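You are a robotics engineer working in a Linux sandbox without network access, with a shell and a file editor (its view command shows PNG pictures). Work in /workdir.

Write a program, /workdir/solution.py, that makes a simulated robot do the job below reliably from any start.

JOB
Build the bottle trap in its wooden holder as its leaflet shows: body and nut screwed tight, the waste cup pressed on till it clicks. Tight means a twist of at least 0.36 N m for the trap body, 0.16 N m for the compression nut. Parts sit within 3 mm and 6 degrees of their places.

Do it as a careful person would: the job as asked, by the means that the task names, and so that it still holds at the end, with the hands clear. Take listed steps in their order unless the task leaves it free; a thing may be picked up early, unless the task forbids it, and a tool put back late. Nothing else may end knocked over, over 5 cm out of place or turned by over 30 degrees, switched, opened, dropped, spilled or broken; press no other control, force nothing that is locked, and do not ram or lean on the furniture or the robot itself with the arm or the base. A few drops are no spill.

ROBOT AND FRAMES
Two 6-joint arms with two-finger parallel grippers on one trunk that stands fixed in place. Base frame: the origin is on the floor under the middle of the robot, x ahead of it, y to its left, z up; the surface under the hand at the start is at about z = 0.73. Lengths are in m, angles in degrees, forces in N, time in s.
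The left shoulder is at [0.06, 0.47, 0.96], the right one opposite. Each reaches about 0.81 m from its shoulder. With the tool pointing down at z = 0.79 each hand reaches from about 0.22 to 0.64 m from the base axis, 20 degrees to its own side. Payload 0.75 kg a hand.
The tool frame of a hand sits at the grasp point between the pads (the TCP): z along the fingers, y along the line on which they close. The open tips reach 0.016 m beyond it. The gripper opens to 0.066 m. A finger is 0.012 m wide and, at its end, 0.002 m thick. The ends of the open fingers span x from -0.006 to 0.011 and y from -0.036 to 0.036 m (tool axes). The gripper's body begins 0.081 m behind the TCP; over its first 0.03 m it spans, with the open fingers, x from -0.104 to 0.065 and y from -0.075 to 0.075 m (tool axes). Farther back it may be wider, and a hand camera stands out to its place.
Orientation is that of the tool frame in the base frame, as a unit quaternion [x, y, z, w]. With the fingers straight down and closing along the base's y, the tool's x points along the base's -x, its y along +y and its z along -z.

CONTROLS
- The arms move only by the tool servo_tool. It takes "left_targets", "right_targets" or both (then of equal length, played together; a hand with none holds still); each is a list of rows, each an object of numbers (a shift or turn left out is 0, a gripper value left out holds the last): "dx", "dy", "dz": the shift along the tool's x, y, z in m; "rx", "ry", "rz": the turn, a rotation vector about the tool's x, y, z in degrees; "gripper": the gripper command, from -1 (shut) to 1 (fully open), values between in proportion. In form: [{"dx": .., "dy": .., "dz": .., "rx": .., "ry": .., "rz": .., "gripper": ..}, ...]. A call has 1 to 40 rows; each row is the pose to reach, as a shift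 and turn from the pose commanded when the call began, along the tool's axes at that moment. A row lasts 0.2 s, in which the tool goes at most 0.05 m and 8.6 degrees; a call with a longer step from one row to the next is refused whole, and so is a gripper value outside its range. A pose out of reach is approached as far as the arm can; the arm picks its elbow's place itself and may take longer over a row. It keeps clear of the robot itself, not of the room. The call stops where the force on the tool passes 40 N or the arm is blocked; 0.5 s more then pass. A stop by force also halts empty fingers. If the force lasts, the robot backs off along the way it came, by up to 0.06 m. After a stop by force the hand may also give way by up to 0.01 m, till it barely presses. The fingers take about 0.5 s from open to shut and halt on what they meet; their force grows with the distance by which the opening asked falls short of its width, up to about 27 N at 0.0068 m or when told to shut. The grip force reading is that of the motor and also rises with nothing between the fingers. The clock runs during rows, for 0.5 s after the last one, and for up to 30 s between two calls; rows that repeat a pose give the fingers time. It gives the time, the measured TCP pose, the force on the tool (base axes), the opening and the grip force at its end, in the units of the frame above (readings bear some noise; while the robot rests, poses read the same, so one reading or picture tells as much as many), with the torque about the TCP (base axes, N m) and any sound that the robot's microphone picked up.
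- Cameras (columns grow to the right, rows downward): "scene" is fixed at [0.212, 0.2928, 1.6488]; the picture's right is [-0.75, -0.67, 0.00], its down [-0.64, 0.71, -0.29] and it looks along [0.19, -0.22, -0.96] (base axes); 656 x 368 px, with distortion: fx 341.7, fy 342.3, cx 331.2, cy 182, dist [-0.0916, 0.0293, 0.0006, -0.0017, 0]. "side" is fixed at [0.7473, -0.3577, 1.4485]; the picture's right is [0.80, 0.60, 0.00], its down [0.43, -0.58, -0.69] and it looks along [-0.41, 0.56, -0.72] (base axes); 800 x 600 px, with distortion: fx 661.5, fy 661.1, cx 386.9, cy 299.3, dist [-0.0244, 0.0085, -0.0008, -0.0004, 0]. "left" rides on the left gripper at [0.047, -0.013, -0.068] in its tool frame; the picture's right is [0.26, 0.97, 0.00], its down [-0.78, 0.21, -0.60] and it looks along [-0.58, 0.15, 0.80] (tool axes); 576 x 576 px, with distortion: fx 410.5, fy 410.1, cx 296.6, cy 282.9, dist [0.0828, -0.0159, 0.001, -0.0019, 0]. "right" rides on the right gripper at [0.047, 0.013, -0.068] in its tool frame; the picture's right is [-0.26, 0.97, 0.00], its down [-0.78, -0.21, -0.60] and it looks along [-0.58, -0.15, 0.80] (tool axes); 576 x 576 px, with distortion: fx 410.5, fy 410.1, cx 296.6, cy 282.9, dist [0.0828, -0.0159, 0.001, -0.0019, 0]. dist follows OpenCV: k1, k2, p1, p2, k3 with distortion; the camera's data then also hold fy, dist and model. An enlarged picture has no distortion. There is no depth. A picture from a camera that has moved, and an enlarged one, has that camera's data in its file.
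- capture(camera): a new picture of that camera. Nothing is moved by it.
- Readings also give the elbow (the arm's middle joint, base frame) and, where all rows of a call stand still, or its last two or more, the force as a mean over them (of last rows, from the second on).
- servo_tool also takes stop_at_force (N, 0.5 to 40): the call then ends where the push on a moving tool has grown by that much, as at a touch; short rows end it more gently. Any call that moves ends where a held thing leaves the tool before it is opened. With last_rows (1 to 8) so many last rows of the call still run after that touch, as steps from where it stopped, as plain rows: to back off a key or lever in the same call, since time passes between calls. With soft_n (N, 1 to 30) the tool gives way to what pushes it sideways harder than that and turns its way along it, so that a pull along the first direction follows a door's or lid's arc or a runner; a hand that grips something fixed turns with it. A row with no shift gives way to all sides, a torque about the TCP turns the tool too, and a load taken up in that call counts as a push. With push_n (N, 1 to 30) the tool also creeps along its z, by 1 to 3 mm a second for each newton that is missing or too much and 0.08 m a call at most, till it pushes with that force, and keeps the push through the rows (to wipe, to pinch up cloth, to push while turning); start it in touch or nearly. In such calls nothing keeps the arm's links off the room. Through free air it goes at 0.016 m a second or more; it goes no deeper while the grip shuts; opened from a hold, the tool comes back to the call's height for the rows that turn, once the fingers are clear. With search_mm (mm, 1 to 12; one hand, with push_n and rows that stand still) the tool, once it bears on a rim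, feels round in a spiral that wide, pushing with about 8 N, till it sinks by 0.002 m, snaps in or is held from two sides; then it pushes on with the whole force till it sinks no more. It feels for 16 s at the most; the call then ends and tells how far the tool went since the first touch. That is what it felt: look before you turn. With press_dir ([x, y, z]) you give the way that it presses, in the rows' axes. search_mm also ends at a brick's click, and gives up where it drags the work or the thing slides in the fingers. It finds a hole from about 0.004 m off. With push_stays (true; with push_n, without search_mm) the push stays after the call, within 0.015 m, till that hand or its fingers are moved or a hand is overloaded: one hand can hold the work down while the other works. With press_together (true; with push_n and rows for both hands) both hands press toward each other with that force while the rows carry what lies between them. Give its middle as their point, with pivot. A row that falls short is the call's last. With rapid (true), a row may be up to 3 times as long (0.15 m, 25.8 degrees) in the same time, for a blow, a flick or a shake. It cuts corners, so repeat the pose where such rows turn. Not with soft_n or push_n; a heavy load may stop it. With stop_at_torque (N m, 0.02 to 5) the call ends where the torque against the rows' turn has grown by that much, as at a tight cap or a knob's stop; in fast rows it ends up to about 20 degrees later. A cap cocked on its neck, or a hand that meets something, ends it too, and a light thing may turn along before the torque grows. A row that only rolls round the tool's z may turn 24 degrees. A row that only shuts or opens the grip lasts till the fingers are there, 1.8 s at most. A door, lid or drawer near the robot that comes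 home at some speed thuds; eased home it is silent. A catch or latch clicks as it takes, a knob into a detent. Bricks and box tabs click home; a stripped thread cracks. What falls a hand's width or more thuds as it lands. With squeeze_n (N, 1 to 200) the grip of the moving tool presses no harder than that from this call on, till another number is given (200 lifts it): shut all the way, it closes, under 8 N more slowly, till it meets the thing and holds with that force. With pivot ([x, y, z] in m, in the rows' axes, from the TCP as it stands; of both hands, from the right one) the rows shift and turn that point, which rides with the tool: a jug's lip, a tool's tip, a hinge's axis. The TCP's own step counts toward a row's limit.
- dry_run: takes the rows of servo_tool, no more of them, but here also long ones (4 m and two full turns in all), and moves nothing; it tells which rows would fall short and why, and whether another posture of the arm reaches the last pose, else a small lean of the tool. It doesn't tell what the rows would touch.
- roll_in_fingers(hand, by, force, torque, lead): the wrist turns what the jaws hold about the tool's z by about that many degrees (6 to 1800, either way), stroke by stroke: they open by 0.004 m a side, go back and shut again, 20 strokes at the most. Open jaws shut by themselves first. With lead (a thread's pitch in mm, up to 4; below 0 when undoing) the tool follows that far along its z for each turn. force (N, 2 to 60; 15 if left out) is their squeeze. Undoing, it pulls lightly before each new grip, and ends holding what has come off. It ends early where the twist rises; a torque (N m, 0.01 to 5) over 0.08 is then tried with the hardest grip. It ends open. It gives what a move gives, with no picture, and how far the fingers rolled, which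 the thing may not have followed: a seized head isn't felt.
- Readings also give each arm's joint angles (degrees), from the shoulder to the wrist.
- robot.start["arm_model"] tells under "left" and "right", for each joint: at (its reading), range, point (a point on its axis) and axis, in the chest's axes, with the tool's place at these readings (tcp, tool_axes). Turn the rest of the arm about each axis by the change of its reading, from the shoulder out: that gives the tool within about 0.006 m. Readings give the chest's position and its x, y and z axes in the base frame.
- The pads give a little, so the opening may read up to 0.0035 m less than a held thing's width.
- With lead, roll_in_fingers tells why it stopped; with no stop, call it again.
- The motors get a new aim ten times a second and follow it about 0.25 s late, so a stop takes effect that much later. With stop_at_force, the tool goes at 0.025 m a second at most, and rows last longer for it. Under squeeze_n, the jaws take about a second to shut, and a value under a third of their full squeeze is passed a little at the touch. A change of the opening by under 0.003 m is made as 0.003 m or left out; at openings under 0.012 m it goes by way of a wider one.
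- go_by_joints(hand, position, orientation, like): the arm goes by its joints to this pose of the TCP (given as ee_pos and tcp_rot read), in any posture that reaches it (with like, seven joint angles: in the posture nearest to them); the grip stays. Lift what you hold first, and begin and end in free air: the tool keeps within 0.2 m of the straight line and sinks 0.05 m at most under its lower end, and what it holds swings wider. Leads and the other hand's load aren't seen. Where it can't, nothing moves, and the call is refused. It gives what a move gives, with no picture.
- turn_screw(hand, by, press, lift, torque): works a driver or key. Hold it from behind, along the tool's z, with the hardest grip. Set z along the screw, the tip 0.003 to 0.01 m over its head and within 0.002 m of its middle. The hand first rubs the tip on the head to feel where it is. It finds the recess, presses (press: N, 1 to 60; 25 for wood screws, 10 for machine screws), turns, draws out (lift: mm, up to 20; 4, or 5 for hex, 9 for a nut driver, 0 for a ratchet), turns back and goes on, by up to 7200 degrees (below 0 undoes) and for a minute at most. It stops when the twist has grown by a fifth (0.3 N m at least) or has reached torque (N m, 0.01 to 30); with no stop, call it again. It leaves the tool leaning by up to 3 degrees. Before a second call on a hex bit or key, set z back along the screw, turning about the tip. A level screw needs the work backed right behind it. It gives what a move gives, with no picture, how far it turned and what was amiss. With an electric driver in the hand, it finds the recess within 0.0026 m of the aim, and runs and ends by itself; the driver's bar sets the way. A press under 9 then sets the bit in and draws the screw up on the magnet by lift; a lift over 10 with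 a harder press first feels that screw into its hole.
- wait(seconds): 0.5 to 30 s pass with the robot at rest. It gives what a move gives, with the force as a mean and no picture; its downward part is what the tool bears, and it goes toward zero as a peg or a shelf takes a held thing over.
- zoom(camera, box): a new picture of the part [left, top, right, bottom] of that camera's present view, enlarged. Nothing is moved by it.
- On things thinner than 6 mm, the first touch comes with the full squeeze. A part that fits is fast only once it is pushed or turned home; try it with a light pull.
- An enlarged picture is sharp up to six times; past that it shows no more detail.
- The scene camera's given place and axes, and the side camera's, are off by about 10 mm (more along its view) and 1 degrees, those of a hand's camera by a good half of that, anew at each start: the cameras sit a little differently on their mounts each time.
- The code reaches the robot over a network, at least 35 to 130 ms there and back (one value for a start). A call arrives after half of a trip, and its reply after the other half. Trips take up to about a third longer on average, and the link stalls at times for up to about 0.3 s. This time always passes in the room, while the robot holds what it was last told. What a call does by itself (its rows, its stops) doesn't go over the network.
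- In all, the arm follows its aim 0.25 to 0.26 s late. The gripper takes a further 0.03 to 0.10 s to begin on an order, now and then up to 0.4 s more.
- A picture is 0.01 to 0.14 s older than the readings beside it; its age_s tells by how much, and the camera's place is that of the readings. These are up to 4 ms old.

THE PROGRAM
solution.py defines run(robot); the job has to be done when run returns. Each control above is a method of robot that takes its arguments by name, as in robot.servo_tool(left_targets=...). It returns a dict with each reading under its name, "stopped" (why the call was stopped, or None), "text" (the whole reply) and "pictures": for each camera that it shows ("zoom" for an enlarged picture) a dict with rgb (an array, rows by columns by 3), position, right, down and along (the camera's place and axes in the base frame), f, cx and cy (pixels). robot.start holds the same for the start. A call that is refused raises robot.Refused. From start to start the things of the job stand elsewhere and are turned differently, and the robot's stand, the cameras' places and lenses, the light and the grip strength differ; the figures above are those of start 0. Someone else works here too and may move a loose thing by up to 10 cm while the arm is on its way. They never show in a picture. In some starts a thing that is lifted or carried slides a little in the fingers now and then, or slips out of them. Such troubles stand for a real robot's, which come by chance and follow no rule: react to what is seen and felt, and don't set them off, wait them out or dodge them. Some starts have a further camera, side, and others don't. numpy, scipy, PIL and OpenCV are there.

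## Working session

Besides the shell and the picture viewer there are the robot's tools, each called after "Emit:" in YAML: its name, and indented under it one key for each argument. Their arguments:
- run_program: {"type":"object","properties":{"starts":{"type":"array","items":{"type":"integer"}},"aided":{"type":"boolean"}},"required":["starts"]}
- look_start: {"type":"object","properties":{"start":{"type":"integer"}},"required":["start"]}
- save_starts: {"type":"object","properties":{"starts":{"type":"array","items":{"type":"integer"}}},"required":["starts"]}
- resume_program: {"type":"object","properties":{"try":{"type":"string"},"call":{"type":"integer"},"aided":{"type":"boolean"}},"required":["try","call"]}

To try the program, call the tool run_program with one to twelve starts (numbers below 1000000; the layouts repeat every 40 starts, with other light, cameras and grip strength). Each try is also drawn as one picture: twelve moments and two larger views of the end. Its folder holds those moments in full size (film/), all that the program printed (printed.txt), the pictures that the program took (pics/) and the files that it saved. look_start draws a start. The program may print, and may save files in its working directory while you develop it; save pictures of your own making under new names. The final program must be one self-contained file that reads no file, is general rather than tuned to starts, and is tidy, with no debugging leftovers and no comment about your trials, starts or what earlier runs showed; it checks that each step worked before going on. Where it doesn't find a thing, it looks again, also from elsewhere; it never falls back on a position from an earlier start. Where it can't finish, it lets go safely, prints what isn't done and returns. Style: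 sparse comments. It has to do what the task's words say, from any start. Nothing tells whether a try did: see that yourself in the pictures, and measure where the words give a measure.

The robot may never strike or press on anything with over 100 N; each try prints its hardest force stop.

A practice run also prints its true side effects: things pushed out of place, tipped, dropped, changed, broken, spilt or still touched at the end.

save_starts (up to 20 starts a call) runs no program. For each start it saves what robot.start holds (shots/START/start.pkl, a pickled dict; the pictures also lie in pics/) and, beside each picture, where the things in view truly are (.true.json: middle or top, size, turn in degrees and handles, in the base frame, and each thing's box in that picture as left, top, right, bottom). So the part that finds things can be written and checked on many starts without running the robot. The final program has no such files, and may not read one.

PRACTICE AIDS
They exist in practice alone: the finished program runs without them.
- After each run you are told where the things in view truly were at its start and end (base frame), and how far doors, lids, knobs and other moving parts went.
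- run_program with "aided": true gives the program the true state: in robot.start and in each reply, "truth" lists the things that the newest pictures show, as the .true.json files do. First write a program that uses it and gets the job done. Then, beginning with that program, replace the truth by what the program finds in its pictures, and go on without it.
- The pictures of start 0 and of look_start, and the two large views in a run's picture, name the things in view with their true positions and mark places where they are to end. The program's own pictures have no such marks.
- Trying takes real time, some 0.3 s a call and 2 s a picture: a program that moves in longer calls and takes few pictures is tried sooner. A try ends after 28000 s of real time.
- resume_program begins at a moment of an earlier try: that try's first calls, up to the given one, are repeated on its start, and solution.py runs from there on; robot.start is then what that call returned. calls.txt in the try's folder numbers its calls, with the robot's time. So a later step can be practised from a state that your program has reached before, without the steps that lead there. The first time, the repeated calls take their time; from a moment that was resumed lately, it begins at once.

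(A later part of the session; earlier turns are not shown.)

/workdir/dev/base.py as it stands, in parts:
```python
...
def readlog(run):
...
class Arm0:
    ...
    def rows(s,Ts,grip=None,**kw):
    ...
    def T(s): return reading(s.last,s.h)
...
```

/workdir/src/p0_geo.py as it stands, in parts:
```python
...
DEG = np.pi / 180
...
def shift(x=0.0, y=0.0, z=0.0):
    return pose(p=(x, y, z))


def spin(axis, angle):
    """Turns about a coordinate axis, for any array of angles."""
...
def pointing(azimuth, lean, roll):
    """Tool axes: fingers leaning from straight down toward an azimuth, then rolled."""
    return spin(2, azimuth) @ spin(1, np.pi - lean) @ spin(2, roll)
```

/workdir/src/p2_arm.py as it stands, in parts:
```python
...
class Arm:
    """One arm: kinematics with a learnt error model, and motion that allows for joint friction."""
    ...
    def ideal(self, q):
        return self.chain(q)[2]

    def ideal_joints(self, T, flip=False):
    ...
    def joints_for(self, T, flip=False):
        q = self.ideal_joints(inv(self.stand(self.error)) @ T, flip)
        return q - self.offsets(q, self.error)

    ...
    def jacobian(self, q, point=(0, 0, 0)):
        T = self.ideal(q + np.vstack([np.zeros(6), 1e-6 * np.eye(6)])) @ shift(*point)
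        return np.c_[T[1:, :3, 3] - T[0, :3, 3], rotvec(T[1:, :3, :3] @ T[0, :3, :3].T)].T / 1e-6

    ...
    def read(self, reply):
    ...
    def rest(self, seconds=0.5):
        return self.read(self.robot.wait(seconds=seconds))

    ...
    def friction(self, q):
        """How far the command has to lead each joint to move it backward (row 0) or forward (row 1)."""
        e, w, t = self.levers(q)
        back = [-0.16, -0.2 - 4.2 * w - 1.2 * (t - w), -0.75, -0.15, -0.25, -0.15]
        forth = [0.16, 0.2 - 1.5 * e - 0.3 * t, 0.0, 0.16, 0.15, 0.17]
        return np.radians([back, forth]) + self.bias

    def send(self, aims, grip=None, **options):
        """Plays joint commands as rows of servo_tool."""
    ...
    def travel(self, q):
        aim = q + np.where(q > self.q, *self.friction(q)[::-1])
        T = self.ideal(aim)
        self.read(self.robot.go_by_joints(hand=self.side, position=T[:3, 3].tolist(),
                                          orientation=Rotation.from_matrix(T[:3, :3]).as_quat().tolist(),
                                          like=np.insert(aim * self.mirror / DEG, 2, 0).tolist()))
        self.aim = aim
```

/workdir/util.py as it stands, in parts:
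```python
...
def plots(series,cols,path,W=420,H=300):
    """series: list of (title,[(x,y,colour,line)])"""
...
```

View /workdir/v/a.png

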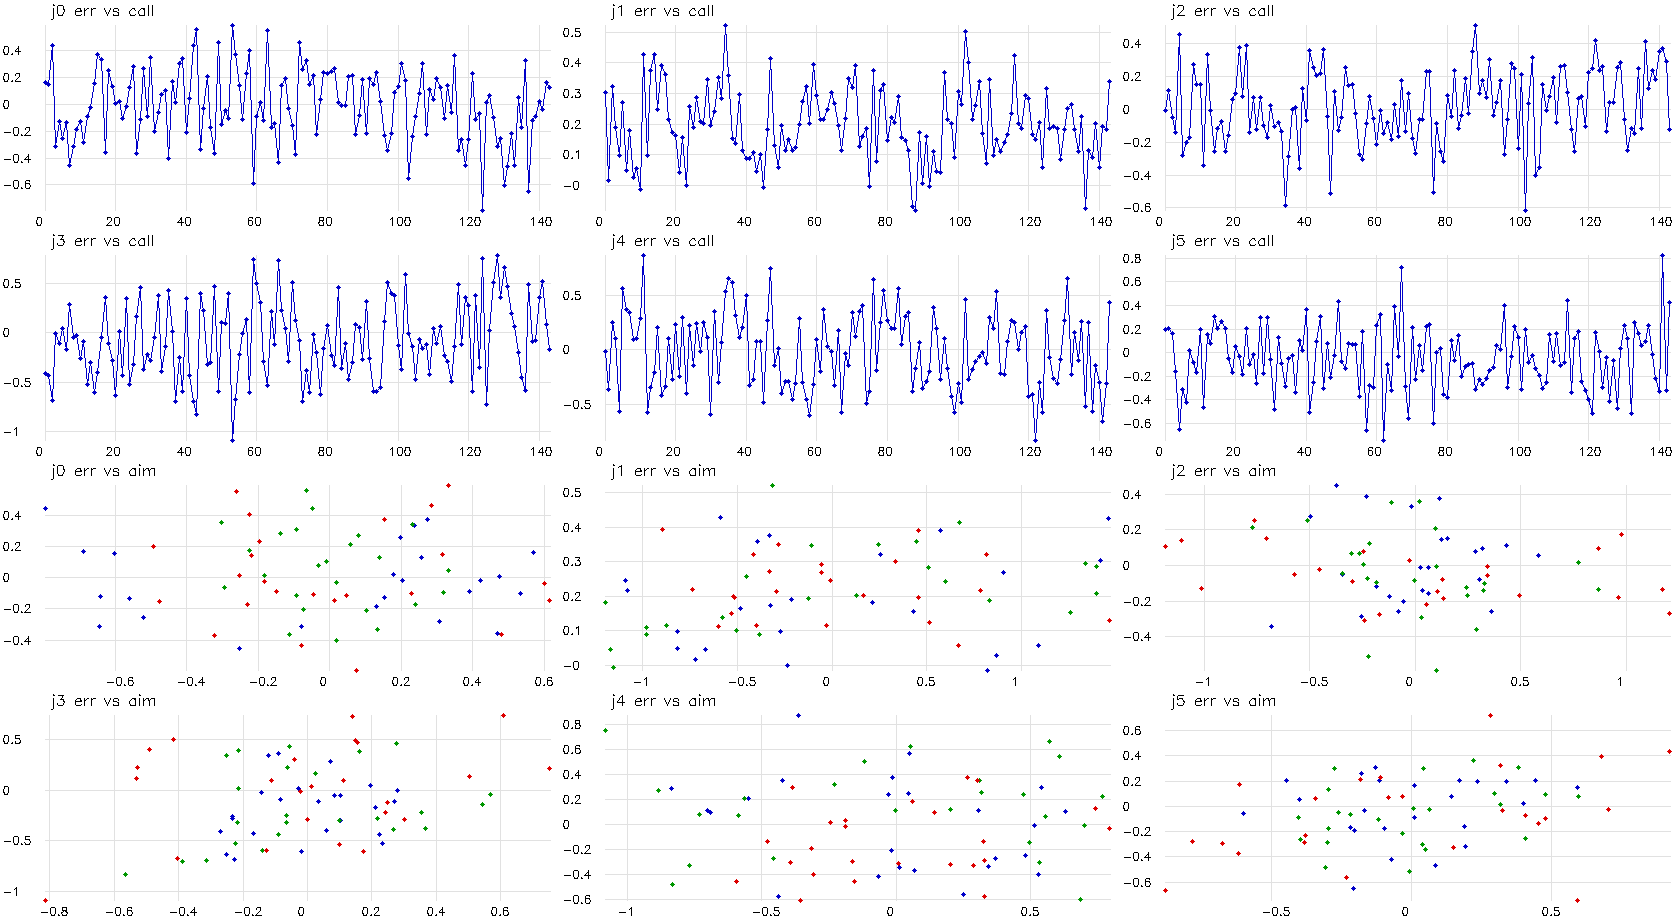

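```bash
cd /workdir; cat > t3.py <<'E'
import sys; sys.path[:0]=['dev','src']
from base import readlog; from util import *; from p2_arm import *
np.set_printoptions(precision=2,suppress=True,linewidth=170)
lg=readlog('005')
class Rb: start=lg[0][3]
A=Arm(Rb,'left'); k=0; L=[];T=[]
for n,name,kw,r in lg:
    if name=='servo_tool': last=r
    if name=='note' and 'cmd' in kw and n>2:
        A.read(last); qc=A.ideal_joints(kw['cmd']); k+=1
        tau=-A.jacobian(A.q,(0,0,-.19)).T@np.r_[last['left_wrist_force'],last['left_torque']]
        L.append((qc-A.q)/DEG); T.append(tau)
L=np.array(L)[:108];T=np.array(T)[:108]
kp=np.array([118,126,196,33,86,20])*DEG
plots([(f'j{j} lead (blue), tau/kp (red)',[(np.arange(len(L)),L[:,j],(200,0,0),1),(np.arange(len(L)),T[:,j]/kp[j],(0,0,220),1)]) for j in range(6)],2,'v/a.png',800,280)
E
python t3.py
```

```text
(no output)
```

View /workdir/v/a.png

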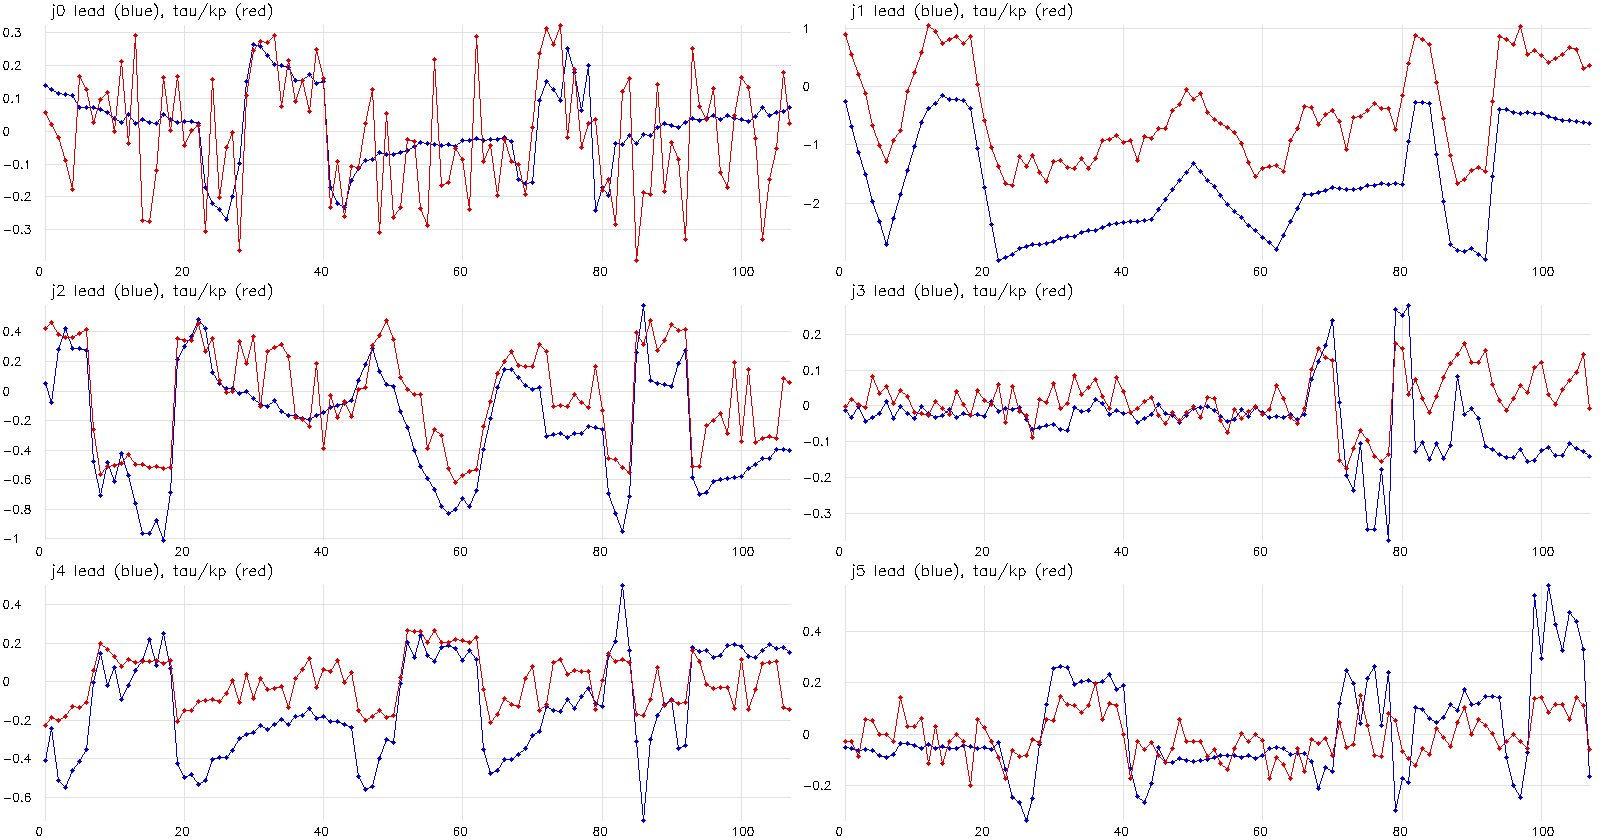

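```bash
cd /workdir; cat > t3.py <<'E'
import sys; sys.path[:0]=['dev','src']
from base import readlog; from util import *; from p2_arm import *
np.set_printoptions(precision=2,suppress=True,linewidth=170)
lg=readlog('011')
class Rb: start=lg[0][3]
AR={h:Arm(Rb,h) for h in ('left','right')}
N=[]
for e in lg:
    if e[1]=='servo_tool': sv=e[3]; rows=list(e[2].values())[0]
    if e[1]=='wait': w=e[3]
    if e[1]=='note': N.append(dict(e[2],w=w,sv=sv,row=rows[0]))
L=np.degrees([x['aim']-x['qc']-x['c'] for x in N]); Q=np.degrees([x['aim'] for x in N]); D=np.diff(Q,axis=0,prepend=Q[:1]); D[::24]=0
tau=np.array([-AR[x['h']].jacobian(x['qc'],(0,0,-.19)).T@np.r_[x['w'][x['h']+'_mean force'],x['w'][x['h']+'_torque']] for x in N])
kp=np.array([118,126,196,33,86,20])*DEG
E=tau/kp-L; E-=E.mean(0)
sc=np.r_[1e3,1e3,1e3,1/DEG,1/DEG,1/DEG]
def cart(E):
    out=[]
    for x,e in zip(N,E):
        v=sc*(AR[x['h']].jacobian(x['qc'])@(e*DEG)); R=spin(2,x['qc'][0])[:3,:3]; out.append(np.r_[R@v[:3],R@v[3:]])
    return np.array(out)
C=cart(E); CD=cart(D); print(E.std(0),C.std(0)); print(np.corrcoef(C.T))
plots([(f'cart {j} err vs step',[(CD[:,j],C[:,j])]) for j in range(6)]+[(f'joint {j} err vs step',[(D[:,j],E[:,j])]) for j in range(6)],3,'v/a.png',520,230)
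E
python t3.py
```

```text
[0.11 0.12 0.25 0.24 0.22 0.22] [0.83 0.74 1.02 0.19 0.17 0.2 ]
[[ 1.   -0.18  0.58 -0.07 -0.61  0.01]
 [-0.18  1.   -0.06 -0.29  0.07  0.52]
 [ 0.58 -0.06  1.    0.02 -0.55 -0.01]
 [-0.07 -0.29  0.02  1.    0.01 -0.59]
 [-0.61  0.07 -0.55  0.01  1.   -0.04]
 [ 0.01  0.52 -0.01 -0.59 -0.04  1.  ]]
```

View /workdir/v/a.png

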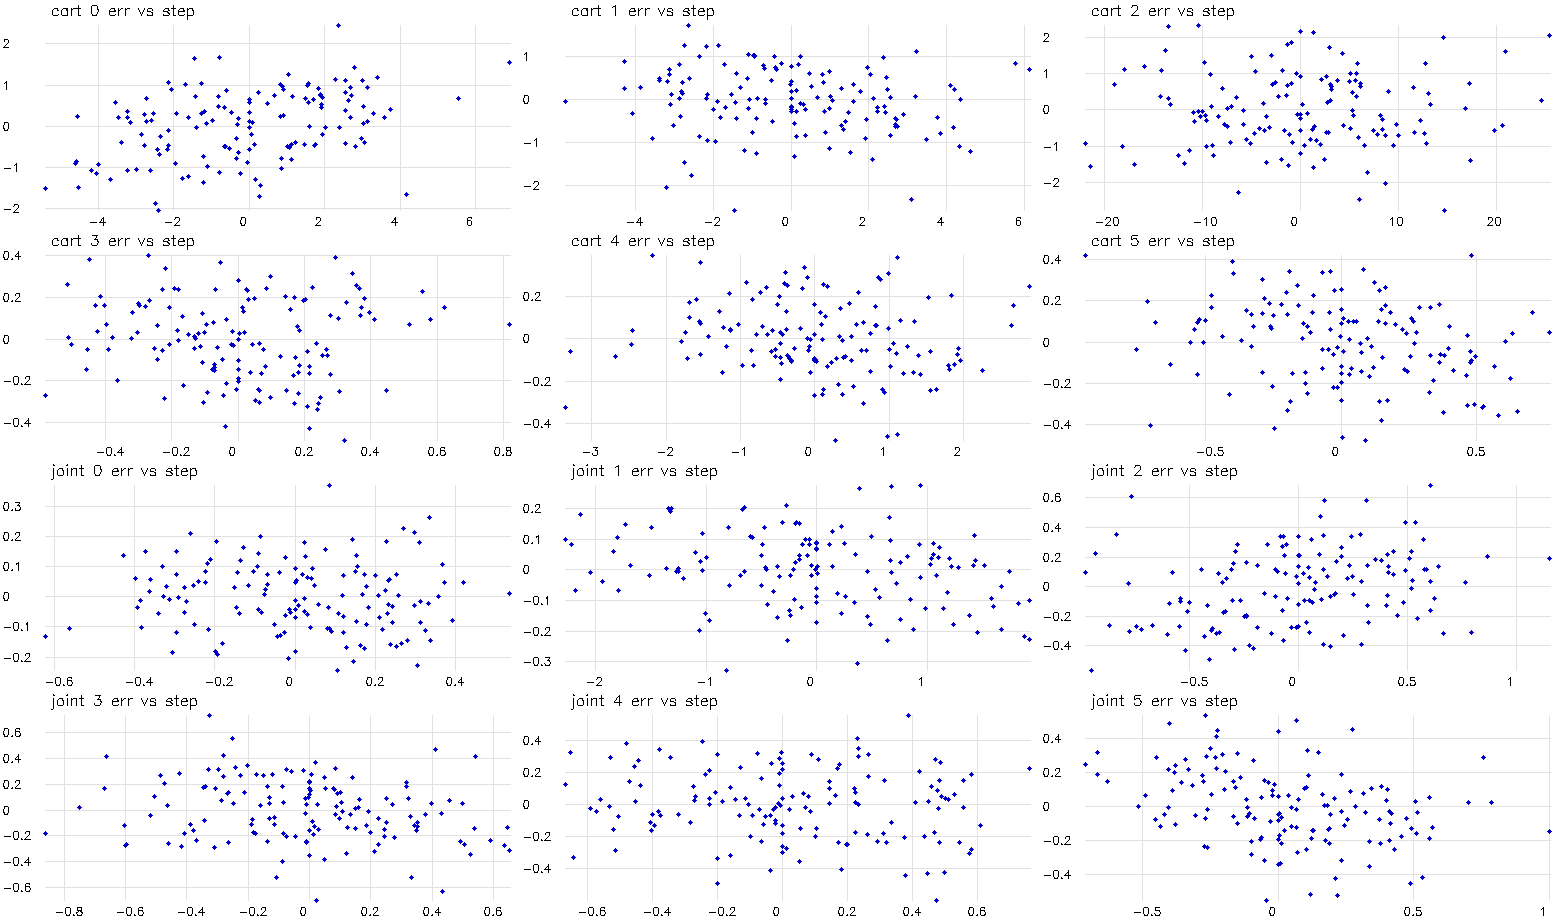

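```bash
cd /workdir; cat >> t3.py <<'E'
P=np.geomspace(0.08,3,6000); S=[]
for j in range(6):
    s=sum(np.abs(np.exp(2j*np.pi*Q[g*72:g*72+72,j][None]/P[:,None])@E[g*72:g*72+72,j])**2 for g in range(2)); s2=sum(np.abs(np.exp(2j*np.pi*Q[g*24:g*24+24,j][None]/P[:,None])@E[g*24:g*24+24,j])**2 for g in range(6))
    print(j,P[s.argmax()],s.max()/np.median(s),P[s2.argmax()],s2.max()/np.median(s2))
    S.append((f'j{j}',[(np.log10(P),s/np.median(s),(200,0,0),1),(np.log10(P),s2/np.median(s2),(0,0,200),1)]))
plots(S,2,'v/a.png',800,230)
E
python t3.py
```

```text
[0.11 0.12 0.25 0.24 0.22 0.22] [0.83 0.74 1.02 0.19 0.17 0.2 ]
[[ 1.   -0.18  0.58 -0.07 -0.61  0.01]
 [-0.18  1.   -0.06 -0.29  0.07  0.52]
 [ 0.58 -0.06  1.    0.02 -0.55 -0.01]
 [-0.07 -0.29  0.02  1.    0.01 -0.59]
 [-0.61  0.07 -0.55  0.01  1.   -0.04]
 [ 0.01  0.52 -0.01 -0.59 -0.04  1.  ]]
0 0.13721366310433003 3.497738831774088 3.0 2.603109744774163
1 0.1892277079181313 4.167655500006575 0.18729415754092554 1.9165447858449836
2 0.35749771018865445 3.675368715388208 3.0 1.6108308483052851
3 0.11446762605270018 3.0667949607722615 1.3827611788052236 1.7382175334100844
4 0.16547632369151868 4.985667898725412 0.13754565876104358 2.267559722674133
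5 0.12509872127957497 4.4523036513517535 0.12494765390127063 2.311731349237211
```

```bash
cd /workdir; python - <<'E'
exec(open('t3.py').read().split("P=np.geomspace")[0].replace("plots(","(lambda *a:0)("))
U=CD/np.r_[[1]*3,[.3]*3]; U=U/(norm(U,axis=1,keepdims=True)+1e-9)
for X,name in ((U,'unit cart'),(np.sign(D),'sign joint'),(np.c_[U,np.sign(D)],'both'),(np.c_[D,np.roll(D,1,0)],'lin'),(L,'lead')):
    c=np.linalg.lstsq(X,E,rcond=None)[0]; print(name,(E-X@c).std(0)/E.std(0))
for i in range(24): print(D[i],L[i],tau[i]/kp)
E
```

```text
[0.11 0.12 0.25 0.24 0.22 0.22] [0.83 0.74 1.02 0.19 0.17 0.2 ]
[[ 1.   -0.18  0.58 -0.07 -0.61  0.01]
 [-0.18  1.   -0.06 -0.29  0.07  0.52]
 [ 0.58 -0.06  1.    0.02 -0.55 -0.01]
 [-0.07 -0.29  0.02  1.    0.01 -0.59]
 [-0.61  0.07 -0.55  0.01  1.   -0.04]
 [ 0.01  0.52 -0.01 -0.59 -0.04  1.  ]]
unit cart [0.98 0.96 0.95 0.96 0.93 0.91]
sign joint [0.99 0.95 0.93 0.98 0.94 0.89]
both [0.95 0.93 0.91 0.92 0.91 0.88]
lin [0.98 0.93 0.9  0.96 0.92 0.88]
lead [0.67 0.77 0.78 0.39 0.59 0.5 ]
[0. 0. 0. 0. 0. 0.] [-0.05  0.96 -0.06 -0.07  0.3   0.13] [-0.08  0.66 -0.07  0.11  0.13 -0.04]
[ 0.09 -2.14  0.41  0.1  -0.44  0.1 ] [ 0.06 -1.09  0.28 -0.02 -0.24  0.24] [-0.04 -1.11  0.2   0.13  0.05  0.02]
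[-0.19  0.98 -0.78 -0.06 -0.02 -0.43] [ 0.02 -0.08 -0.4  -0.13 -0.18 -0.  ] [-0.15 -0.4  -0.41  0.17 -0.18 -0.09]
[ 0.15 -0.47  0.38  0.51  0.58  0.18] [ 0.03 -0.49 -0.05  0.37  0.39  0.09] [ 0.12 -0.68  0.11  0.12  0.12  0.13]
[ 0.   -0.06 -0.41 -0.01 -0.38 -0.4 ] [-0.03 -0.5   0.04  0.4  -0.2  -0.38] [ 0.03 -0.6  -0.48  0.16  0.15  0.14]
[ 0.12  1.18  0.12 -0.07 -0.2   0.4 ] [ 0.01  0.64 -0.01  0.26  0.15  0.07] [ 0.1   0.37  0.32  0.07 -0.18  0.2 ]
[-0.04 -1.72  0.2   0.01 -0.07 -0.26] [-0.07 -1.    0.08  0.33  0.1  -0.22] [ 0.02 -1.05  0.32  0.16 -0.12  0.11]
[ 0.31  1.03 -0.06 -0.14 -0.41  0.47] [-0.04  0.06 -0.04  0.21 -0.    0.06] [ 0.15 -0.12  0.15 -0.02 -0.15  0.02]
[ 0.17  0.66 -0.38  0.03 -0.27 -0.39] [ 0.04  0.67 -0.12  0.22 -0.19 -0.17] [ 0.13  0.64 -0.45  0.09 -0.12 -0.04]
[ 0.21  0.22  0.62 -0.25 -0.01 -0.23] [ 0.08  0.82  0.43 -0.08 -0.12 -0.34] [ 0.1   0.76  0.32 -0.02 -0.1  -0.09]
[ 0.02 -0.27  0.03 -0.09 -0.13  0.45] [ 0.06  0.51  0.36 -0.16 -0.13  0.09] [ 0.07  0.53  0.24  0.03 -0.18 -0.06]
[ 0.16  0.64 -0.83  0.15  0.47 -0.15] [-0.02  1.09 -0.43  0.01  0.36 -0.2 ] [ 0.1   0.66 -0.1   0.03 -0.22  0.14]
[ 0.08 -2.27  0.67  0.32 -0.08  0.51] [ 0.08 -1.12  0.28 -0.09 -0.16  0.1 ] [ 0.06 -1.22 -0.05  0.13  0.18 -0.03]
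[ 0.03  0.49  0.08 -0.13  0.45 -0.45] [ 0.08 -0.57 -0.03 -0.02  0.2   0.01] [ 0.04 -0.94 -0.02  0.09  0.23 -0.03]
[ 0.15 -0.26 -0.14 -0.12 -0.03 -0.27] [ 0.22 -0.73 -0.21 -0.14  0.19  0.09] [ 0.02 -1.15  0.05  0.15  0.17 -0.11]
[-0.3  -0.5  -0.11  0.08 -0.53  0.01] [-0.05 -1.11 -0.28 -0.08 -0.16  0.17] [-0.15 -1.35 -0.19  0.1  -0.16 -0.02]
[-0.04  1.66  0.49  0.03  0.48 -0.06] [-0.01  0.58  0.   -0.06  0.03  0.06] [-0.13  0.18  0.09 -0.    0.19 -0.1 ]
[ 0.23 -0.97  0.06 -0.17  0.41 -0.27] [ 0.1  -0.37 -0.03  0.08  0.21 -0.14] [ 0.17 -0.73  0.27 -0.09  0.24 -0.18]
[-0.27 -0.69 -0.3   0.12 -0.04 -0.16] [-0.15 -0.95 -0.3   0.23  0.01 -0.24] [-0.15 -1.16 -0.16  0.11 -0.04 -0.09]
[ 0.06  0.75  0.52 -0.27  0.06  0.51] [-0.06 -0.18  0.19 -0.08  0.06  0.07] [-0.07 -0.35  0.16  0.06  0.14  0.12]
[ 0.22 -0.16 -0.26 -0.02 -0.4  -0.3 ] [ 0.14 -0.27 -0.05 -0.16 -0.1  -0.01] [ 0.05 -0.44 -0.17  0.15 -0.14 -0.04]
[-0.3  -0.19 -0.2   0.22  0.51  0.23] [-0.15 -0.46 -0.04  0.07  0.11  0.04] [-0.06 -0.5  -0.48  0.02  0.15  0.04]
[ 0.36  1.1   0.17  0.25  0.06 -0.04] [ 0.03  0.64  0.13  0.06  0.01 -0.15] [ 0.05  0.48  0.06  0.16 -0.12  0.02]
[-0.33 -0.67 -0.52 -0.34 -0.01  0.38] [-0.17 -0.04 -0.02 -0.06 -0.07  0.18] [-0.06 -0.04 -0.47 -0.13  0.14 -0.02]
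```

```bash
cat > /workdir/solution.py <<'E'
import sys; sys.path[:0]=['/workdir/dev','/workdir/src']
from base import Log
from p2_arm import *
np.set_printoptions(precision=2,suppress=True,linewidth=170)
def run(robot):
    rng=np.random.default_rng(1)
    L,R=Arm(robot,'left'),Arm(robot,'right')
    for A in (R,L): A.travel(A.joints_for(shift(0.3,0.5*A.sign,1.0)@pointing(0,0,0)))
    kp=np.array([118,126,196,33,86,20])*DEG
    A=L; az=-45*DEG
    A.travel(A.joints_for(shift(0.06+.53*np.cos(az),0.47+.53*np.sin(az),0.9)@pointing(az,.2,.3)))
    def E():
        r=A.rest(.6); tau=-A.jacobian(A.q,(0,0,-.19)).T@np.r_[r['left_mean force'],r['left_torque']]
        return tau/kp-(A.aim-A.q-A.friction(A.q).mean(0))/DEG
    def rnd(s): return A.q+A.friction(A.q).mean(0)+rng.uniform(-1,1,6)*DEG*s
    for name in 'ABCS':
        out=[]
        for i in range(14):
            a=rnd(.5 if name!='S' else .1); b=A.aim.copy()
            A.send({'A':[a],'B':[a]*10,'C':[b+(a-b)*k/10 for k in range(1,11)],'S':[a]}[name]); out.append(E())
        print(name,np.mean(out,0),np.std(out,0))
    for i in range(5): A.send([A.aim]); print('same',E(),A.q/DEG)
    a=A.aim.copy()
    for i in range(5): A.send([a+[0,-.5*DEG,0,0,0,0],a]); print('jog',E(),A.q/DEG)
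    for j in (5,4,2):
      for i in range(12): A.send([A.aim+np.eye(6)[j]*.1*DEG]); print('ramp',j,E(),A.q/DEG)
E
```

```text
(no output)
```

Emit:
run_program:
  starts: [0]

```text
start 0: the program ran to its end; ended at 252 s after 207 calls; force stops 0; side effects: none; picture: runs/012_start0/film.png
truly, at the start (base frame, m): trap bowl middle [0.604, 0.145, 0.76], turned -52.0 degrees; bowl seal middle [0.323, 0.187, 0.746], turned -105.0 degrees; inlet tube middle [0.454, -0.108, 0.782], turned 43.0 degrees; tube seal middle [0.302, 0.109, 0.747], turned -105.0 degrees; basket strainer middle [0.411, 0.327, 0.744], turned 158.0 degrees; trap body middle [0.558, 0.31, 0.756], turned 165.0 degrees; compression nut middle [0.421, 0.006, 0.742], turned 73.0 degrees; waste cup middle [0.334, -0.065, 0.749], turned 102.0 degrees; soap tank middle [0.31, 0.41, 0.753], turned -90.0 degrees; drip dish middle [0.395, 0.41, 0.738], turned -90.0 degrees; bristle head middle [0.49, 0.41, 0.749], turned -90.0 degrees; tube stand middle [0.525, -0.035, 0.747], turned -90.0 degrees; tank cap middle [0.565, 0.41, 0.739], turned -90.0 degrees; seal rest middle [0.314, 0.153, 0.737], turned -15.0 degrees
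truly, at the end (base frame, m): trap bowl middle [0.604, 0.145, 0.76], turned -52.0 degrees; bowl seal middle [0.323, 0.187, 0.746], turned -105.0 degrees; inlet tube middle [0.454, -0.108, 0.782], turned 43.0 degrees; tube seal middle [0.302, 0.109, 0.747], turned -105.0 degrees; basket strainer middle [0.411, 0.327, 0.744], turned 158.0 degrees; trap body middle [0.558, 0.31, 0.756], turned 165.0 degrees; compression nut middle [0.421, 0.006, 0.742], turned 73.0 degrees; waste cup middle [0.334, -0.065, 0.749], turned 102.0 degrees; seal rest middle [0.314, 0.153, 0.737], turned -15.0 degrees; plate divider middle [0.375, -0.48, 0.778], turned -90.0 degrees; tube stand middle [0.525, -0.035, 0.747], turned -90.0 degrees; plate divider middle [0.415, -0.48, 0.778], turned -90.0 degrees; plate divider middle [0.455, -0.48, 0.778], turned -90.0 degrees; plate divider middle [0.495, -0.48, 0.778], turned -90.0 degrees; divider block middle [0.455, -0.48, 0.741], turned -90.0 degrees; plate divider middle [0.535, -0.48, 0.778], turned -90.0 degrees
-17.02]
ramp 5 [ 0.07 -0.08 -0.32 -0.1   0.29  0.18] [ 44.54  30.11  74.38  -0.6   62.28 -16.49]
ramp 5 [ 0.12 -0.04 -0.31 -0.13  0.29 -0.06] [ 44.55  30.11  74.37  -0.6   62.28 -16.49]
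ramp 5 [ 0.11 -0.09 -0.32 -0.08  0.28 -0.17] [ 44.56  30.11  74.34  -0.57  62.27 -16.48]
ramp 5 [ 0.01 -0.07 -0.29 -0.07  0.3  -0.23] [ 44.57  30.11  74.33  -0.58  62.27 -16.5 ]
ramp 4 [-0.01 -0.18  0.03 -0.1   0.04 -0.2 ] [ 44.59  30.1   74.38  -0.63  62.28 -16.54]
ramp 4 [-0.02 -0.14  0.02 -0.21 -0.05 -0.34] [ 44.59  30.11  74.39  -0.63  62.28 -16.54]
ramp 4 [-0.04 -0.1  -0.01 -0.13 -0.16 -0.21] [ 44.59  30.12  74.4   -0.63  62.28 -16.54]
ramp 4 [ 0.04 -0.25  0.09 -0.13 -0.23 -0.29] [ 44.59  30.1   74.47  -0.63  62.25 -16.54]
ramp 4 [-0.09 -0.1  -0.24 -0.03  0.33 -0.25] [ 44.57  30.1   74.47  -0.61  62.67 -16.47]
ramp 4 [-0.06 -0.1  -0.27  0.03  0.25 -0.13] [ 44.57  30.11  74.41  -0.61  62.71 -16.48]
ramp 4 [-0.08 -0.12 -0.26 -0.02  0.12 -0.2 ] [ 44.57  30.1   74.41  -0.61  62.71 -16.48]
ramp 4 [-0.06 -0.24 -0.05  0.09 -0.17 -0.12] [ 44.57  30.11  74.41  -0.61  62.71 -16.48]
ramp 4 [-0.08 -0.06 -0.58 -0.    0.41 -0.21] [ 44.58  30.09  74.39  -0.62  63.28 -16.52]
ramp 4 [-0.07  0.04 -0.5  -0.04  0.38 -0.29] [ 44.57  30.1   74.32  -0.61  63.31 -16.53]
ramp 4 [-0.01 -0.01 -0.31  0.05  0.15 -0.25] [ 44.56  30.1   74.31  -0.61  63.3  -16.53]
ramp 4 [-0.08 -0.18  0.02 -0.02  0.   -0.22] [ 44.56  30.1   74.33  -0.61  63.31 -16.53]
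ramp 2 [-0.05 -0.22  0.   -0.01 -0.07 -0.29] [ 44.56  30.1   74.39  -0.61  63.27 -16.53]
ramp 2 [-0.1   0.23 -0.68  0.06  0.44 -0.21] [ 44.55  30.12  74.34  -0.56  63.52 -16.46]
ramp 2 [-0.08  0.04 -0.47  0.02  0.38 -0.2 ] [ 44.56  30.14  74.33  -0.6   63.56 -16.46]
ramp 2 [-0.12  0.03 -0.42 -0.03  0.2  -0.2 ] [ 44.56  30.15  74.35  -0.6   63.56 -16.46]
ramp 2 [-0.06 -0.09 -0.02  0.07 -0.06 -0.21] [ 44.55  30.11  74.77  -0.55  63.28 -16.51]
ramp 2 [-0.08 -0.12 -0.04 -0.04 -0.08 -0.25] [ 44.56  30.12  74.8   -0.59  63.33 -16.5 ]
ramp 2 [ 0.03 -0.02 -0.3   0.02  0.39 -0.27] [ 44.54  30.15  74.83  -0.58  63.48 -16.51]
ramp 2 [-0.01 -0.05 -0.37  0.04  0.31 -0.3 ] [ 44.55  30.13  74.89  -0.58  63.45 -16.51]
ramp 2 [ 0.05 -0.11  0.03  0.02  0.04 -0.11] [ 44.58  30.15  75.11  -0.61  63.46 -16.49]
ramp 2 [-0.03 -0.19  0.07 -0.04 -0.06 -0.26] [ 44.59  30.14  75.27  -0.6   63.37 -16.49]
ramp 2 [-0.05 -0.22  0.12  0.04 -0.17 -0.22] [ 44.56  30.11  75.42  -0.54  63.27 -16.51]
ramp 2 [-0.04  0.11 -0.5   0.02  0.4  -0.19] [ 44.56  30.12  75.49  -0.6   63.46 -16.47]
```

```bash
cd /workdir; head -28 runs/012_start0/printed.txt
```

```text
A [ 0.04 -0.15 -0.03 -0.05  0.03 -0.01] [0.1  0.1  0.24 0.21 0.17 0.22]
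B [ 0.01 -0.21 -0.05  0.02  0.03  0.01] [0.09 0.12 0.31 0.2  0.21 0.17]
C [-0.09 -0.1  -0.15  0.04  0.07  0.01] [0.11 0.11 0.25 0.15 0.18 0.22]
S [-0.12 -0.07 -0.28  0.12  0.18  0.05] [0.07 0.07 0.18 0.11 0.09 0.13]
same [-0.19 -0.12 -0.25  0.11  0.1  -0.2 ] [ 44.52  30.17  74.47  -0.49  62.1  -17.61]
same [-0.22 -0.08 -0.22  0.21  0.11 -0.05] [ 44.5   30.16  74.45  -0.48  62.1  -17.57]
same [-0.24 -0.08 -0.27  0.19  0.19 -0.03] [ 44.5   30.18  74.39  -0.48  62.2  -17.57]
same [-0.24 -0.09 -0.25  0.16  0.22 -0.02] [ 44.5   30.18  74.38  -0.48  62.2  -17.58]
same [-0.14 -0.14 -0.18  0.16  0.09 -0.02] [ 44.49  30.17  74.39  -0.49  62.2  -17.58]
jog [-0.11 -0.07 -0.32  0.18  0.13 -0.15] [ 44.48  30.13  74.43  -0.41  61.99 -17.6 ]
jog [-0.24 -0.09 -0.23  0.24  0.15 -0.08] [ 44.48  30.13  74.4   -0.44  62.2  -17.6 ]
jog [-0.09 -0.28  0.08  0.29  0.07 -0.03] [ 44.48  30.12  74.58  -0.4   61.96 -17.6 ]
jog [-0.09 -0.17 -0.35  0.32  0.19 -0.08] [ 44.48  30.13  74.5   -0.39  62.15 -17.6 ]
jog [-0.16 -0.12 -0.38  0.1   0.29 -0.03] [ 44.47  30.15  74.47  -0.59  62.16 -17.54]
ramp 5 [-0.16 -0.07 -0.38  0.14  0.25 -0.14] [ 44.46  30.15  74.41  -0.55  62.15 -17.55]
ramp 5 [-0.14 -0.09 -0.34  0.13  0.25 -0.24] [ 44.46  30.12  74.41  -0.55  62.17 -17.55]
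ramp 5 [-0.19 -0.14 -0.36  0.14  0.3  -0.3 ] [ 44.45  30.12  74.37  -0.54  62.23 -17.56]
ramp 5 [ 0.02 -0.13 -0.55 -0.05  0.43  0.05] [ 44.47  30.14  74.3   -0.56  62.3  -17.04]
ramp 5 [ 0.07 -0.26 -0.08 -0.09  0.26 -0.13] [ 44.48  30.14  74.31  -0.55  62.3  -17.03]
ramp 5 [-0.01 -0.29 -0.08 -0.11  0.23 -0.1 ] [ 44.49  30.12  74.37  -0.55  62.27 -17.03]
ramp 5 [ 0.02 -0.19 -0.05 -0.07  0.23 -0.23] [ 44.5   30.12  74.38  -0.55  62.27 -17.02]
ramp 5 [ 0.02 -0.23 -0.09 -0.04  0.23 -0.4 ] [ 44.51  30.11  74.39  -0.55  62.28 -17.02]
ramp 5 [ 0.07 -0.08 -0.32 -0.1   0.29  0.18] [ 44.54  30.11  74.38  -0.6   62.28 -16.49]
ramp 5 [ 0.12 -0.04 -0.31 -0.13  0.29 -0.06] [ 44.55  30.11  74.37  -0.6   62.28 -16.49]
ramp 5 [ 0.11 -0.09 -0.32 -0.08  0.28 -0.17] [ 44.56  30.11  74.34  -0.57  62.27 -16.48]
ramp 5 [ 0.01 -0.07 -0.29 -0.07  0.3  -0.23] [ 44.57  30.11  74.33  -0.58  62.27 -16.5 ]
ramp 4 [-0.01 -0.18  0.03 -0.1   0.04 -0.2 ] [ 44.59  30.1   74.38  -0.63  62.28 -16.54]
ramp 4 [-0.02 -0.14  0.02 -0.21 -0.05 -0.34] [ 44.59  30.11  74.39  -0.63  62.28 -16.54]
```

```bash
cd /workdir; python - <<'E'
exec(open('t3.py').read().split("P=np.geomspace")[0].replace("plots(","(lambda *a:0)(").replace("print","(lambda *a:0)"))
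Tc=np.array([AR[x['h']].ideal(x['aim']) for x in N]); Te=np.array([AR[x['h']].ideal(x['aim']+e*DEG) for x,e in zip(N,E)])
def test(name,a,b,P):
    e=b-a; e=e-np.repeat(e.reshape(6,24).mean(1),24)
    s=np.abs((np.exp(2j*np.pi*a[None]/P[:,None])*e).reshape(len(P),6,24).sum(2))**2; s=s.sum(1)/ (e@e)
    print(name,'best period %.4g'%P[s.argmax()],'power %.1f'%s.max(),'sd %.4g'%e.std(),'max %.4g'%np.abs(e).max())
for i in range(3): test('xyz'[i],Tc[:,i,3]*1e3,Te[:,i,3]*1e3,np.geomspace(.4,6,3000))
qa,qb=[Rotation.from_matrix(T[:,:3,:3]).as_quat(canonical=False) for T in (Tc,Te)]; qb*=np.sign((qa*qb).sum(1))[:,None]
for i in range(4): test('q%d'%i,qa[:,i],qb[:,i],np.geomspace(.001,.02,3000))
for i in range(3):
  for j in range(3): test('R%d%d'%(i,j),Tc[:,i,j],Te[:,i,j],np.geomspace(.002,.03,3000))
E
```

```text
Traceback (most recent call last):
  File "<stdin>", line 1, in <module>
  File "<string>", line 3
    np.set_(lambda *a:0)options(precision=2,suppress=True,linewidth=170)
                        ^^^^^^^
SyntaxError: invalid syntax
```

```bash
cd /workdir; cat > t5.py <<'E'
exec(open('t3.py').read().split("P=np.geomspace")[0].replace("plots(","(lambda *a:0)(").replace("print(","(lambda *a:0)("))
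Tc=np.array([AR[x['h']].ideal(x['aim']) for x in N]); Te=np.array([AR[x['h']].ideal(x['aim']+e*DEG) for x,e in zip(N,E)])
def test(name,a,b,P):
    e=b-a; e=e-np.repeat(e.reshape(6,24).mean(1),24)
    s=np.abs((np.exp(2j*np.pi*a[None]/P[:,None])*e).reshape(len(P),6,24).sum(2))**2; s=s.sum(1)/ (e@e)
    print(name,'best period %.4g'%P[s.argmax()],'power %.1f'%s.max(),'sd %.4g'%e.std(),'max %.4g'%np.abs(e).max())
for i in range(3): test('xyz'[i],Tc[:,i,3]*1e3,Te[:,i,3]*1e3,np.geomspace(.4,6,3000))
qa,qb=[Rotation.from_matrix(T[:,:3,:3]).as_quat(canonical=False) for T in (Tc,Te)]; qb*=np.sign((qa*qb).sum(1))[:,None]
for i in range(4): test('q%d'%i,qa[:,i],qb[:,i],np.geomspace(.001,.02,3000))
for i in range(3):
  for j in range(3): test('R%d%d'%(i,j),Tc[:,i,j],Te[:,i,j],np.geomspace(.002,.03,3000))
E
python t5.py
```

```text
x best period 0.9188 power 2.5 sd 0.6244 max 1.574
y best period 1.567 power 2.1 sd 0.7872 max 1.878
z best period 0.6109 power 2.1 sd 0.979 max 2.722
q0 best period 0.001035 power 2.0 sd 0.001531 max 0.005331
q1 best period 0.001421 power 1.7 sd 0.001078 max 0.003381
q2 best period 0.01241 power 1.9 sd 0.001372 max 0.00409
q3 best period 0.01577 power 2.0 sd 0.001403 max 0.004459
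R00 best period 0.002376 power 1.9 sd 0.002954 max 0.009736
R01 best period 0.002055 power 1.8 sd 0.002404 max 0.009992
R02 best period 0.0107 power 2.0 sd 0.002545 max 0.007787
R10 best period 0.002855 power 2.6 sd 0.002274 max 0.01019
R11 best period 0.00262 power 2.8 sd 0.002825 max 0.008393
R12 best period 0.002085 power 2.4 sd 0.002439 max 0.00744
R20 best period 0.002205 power 2.7 sd 0.002979 max 0.008704
R21 best period 0.002516 power 1.7 sd 0.002949 max 0.008278
R22 best period 0.00311 power 2.8 sd 0.001095 max 0.004143
```

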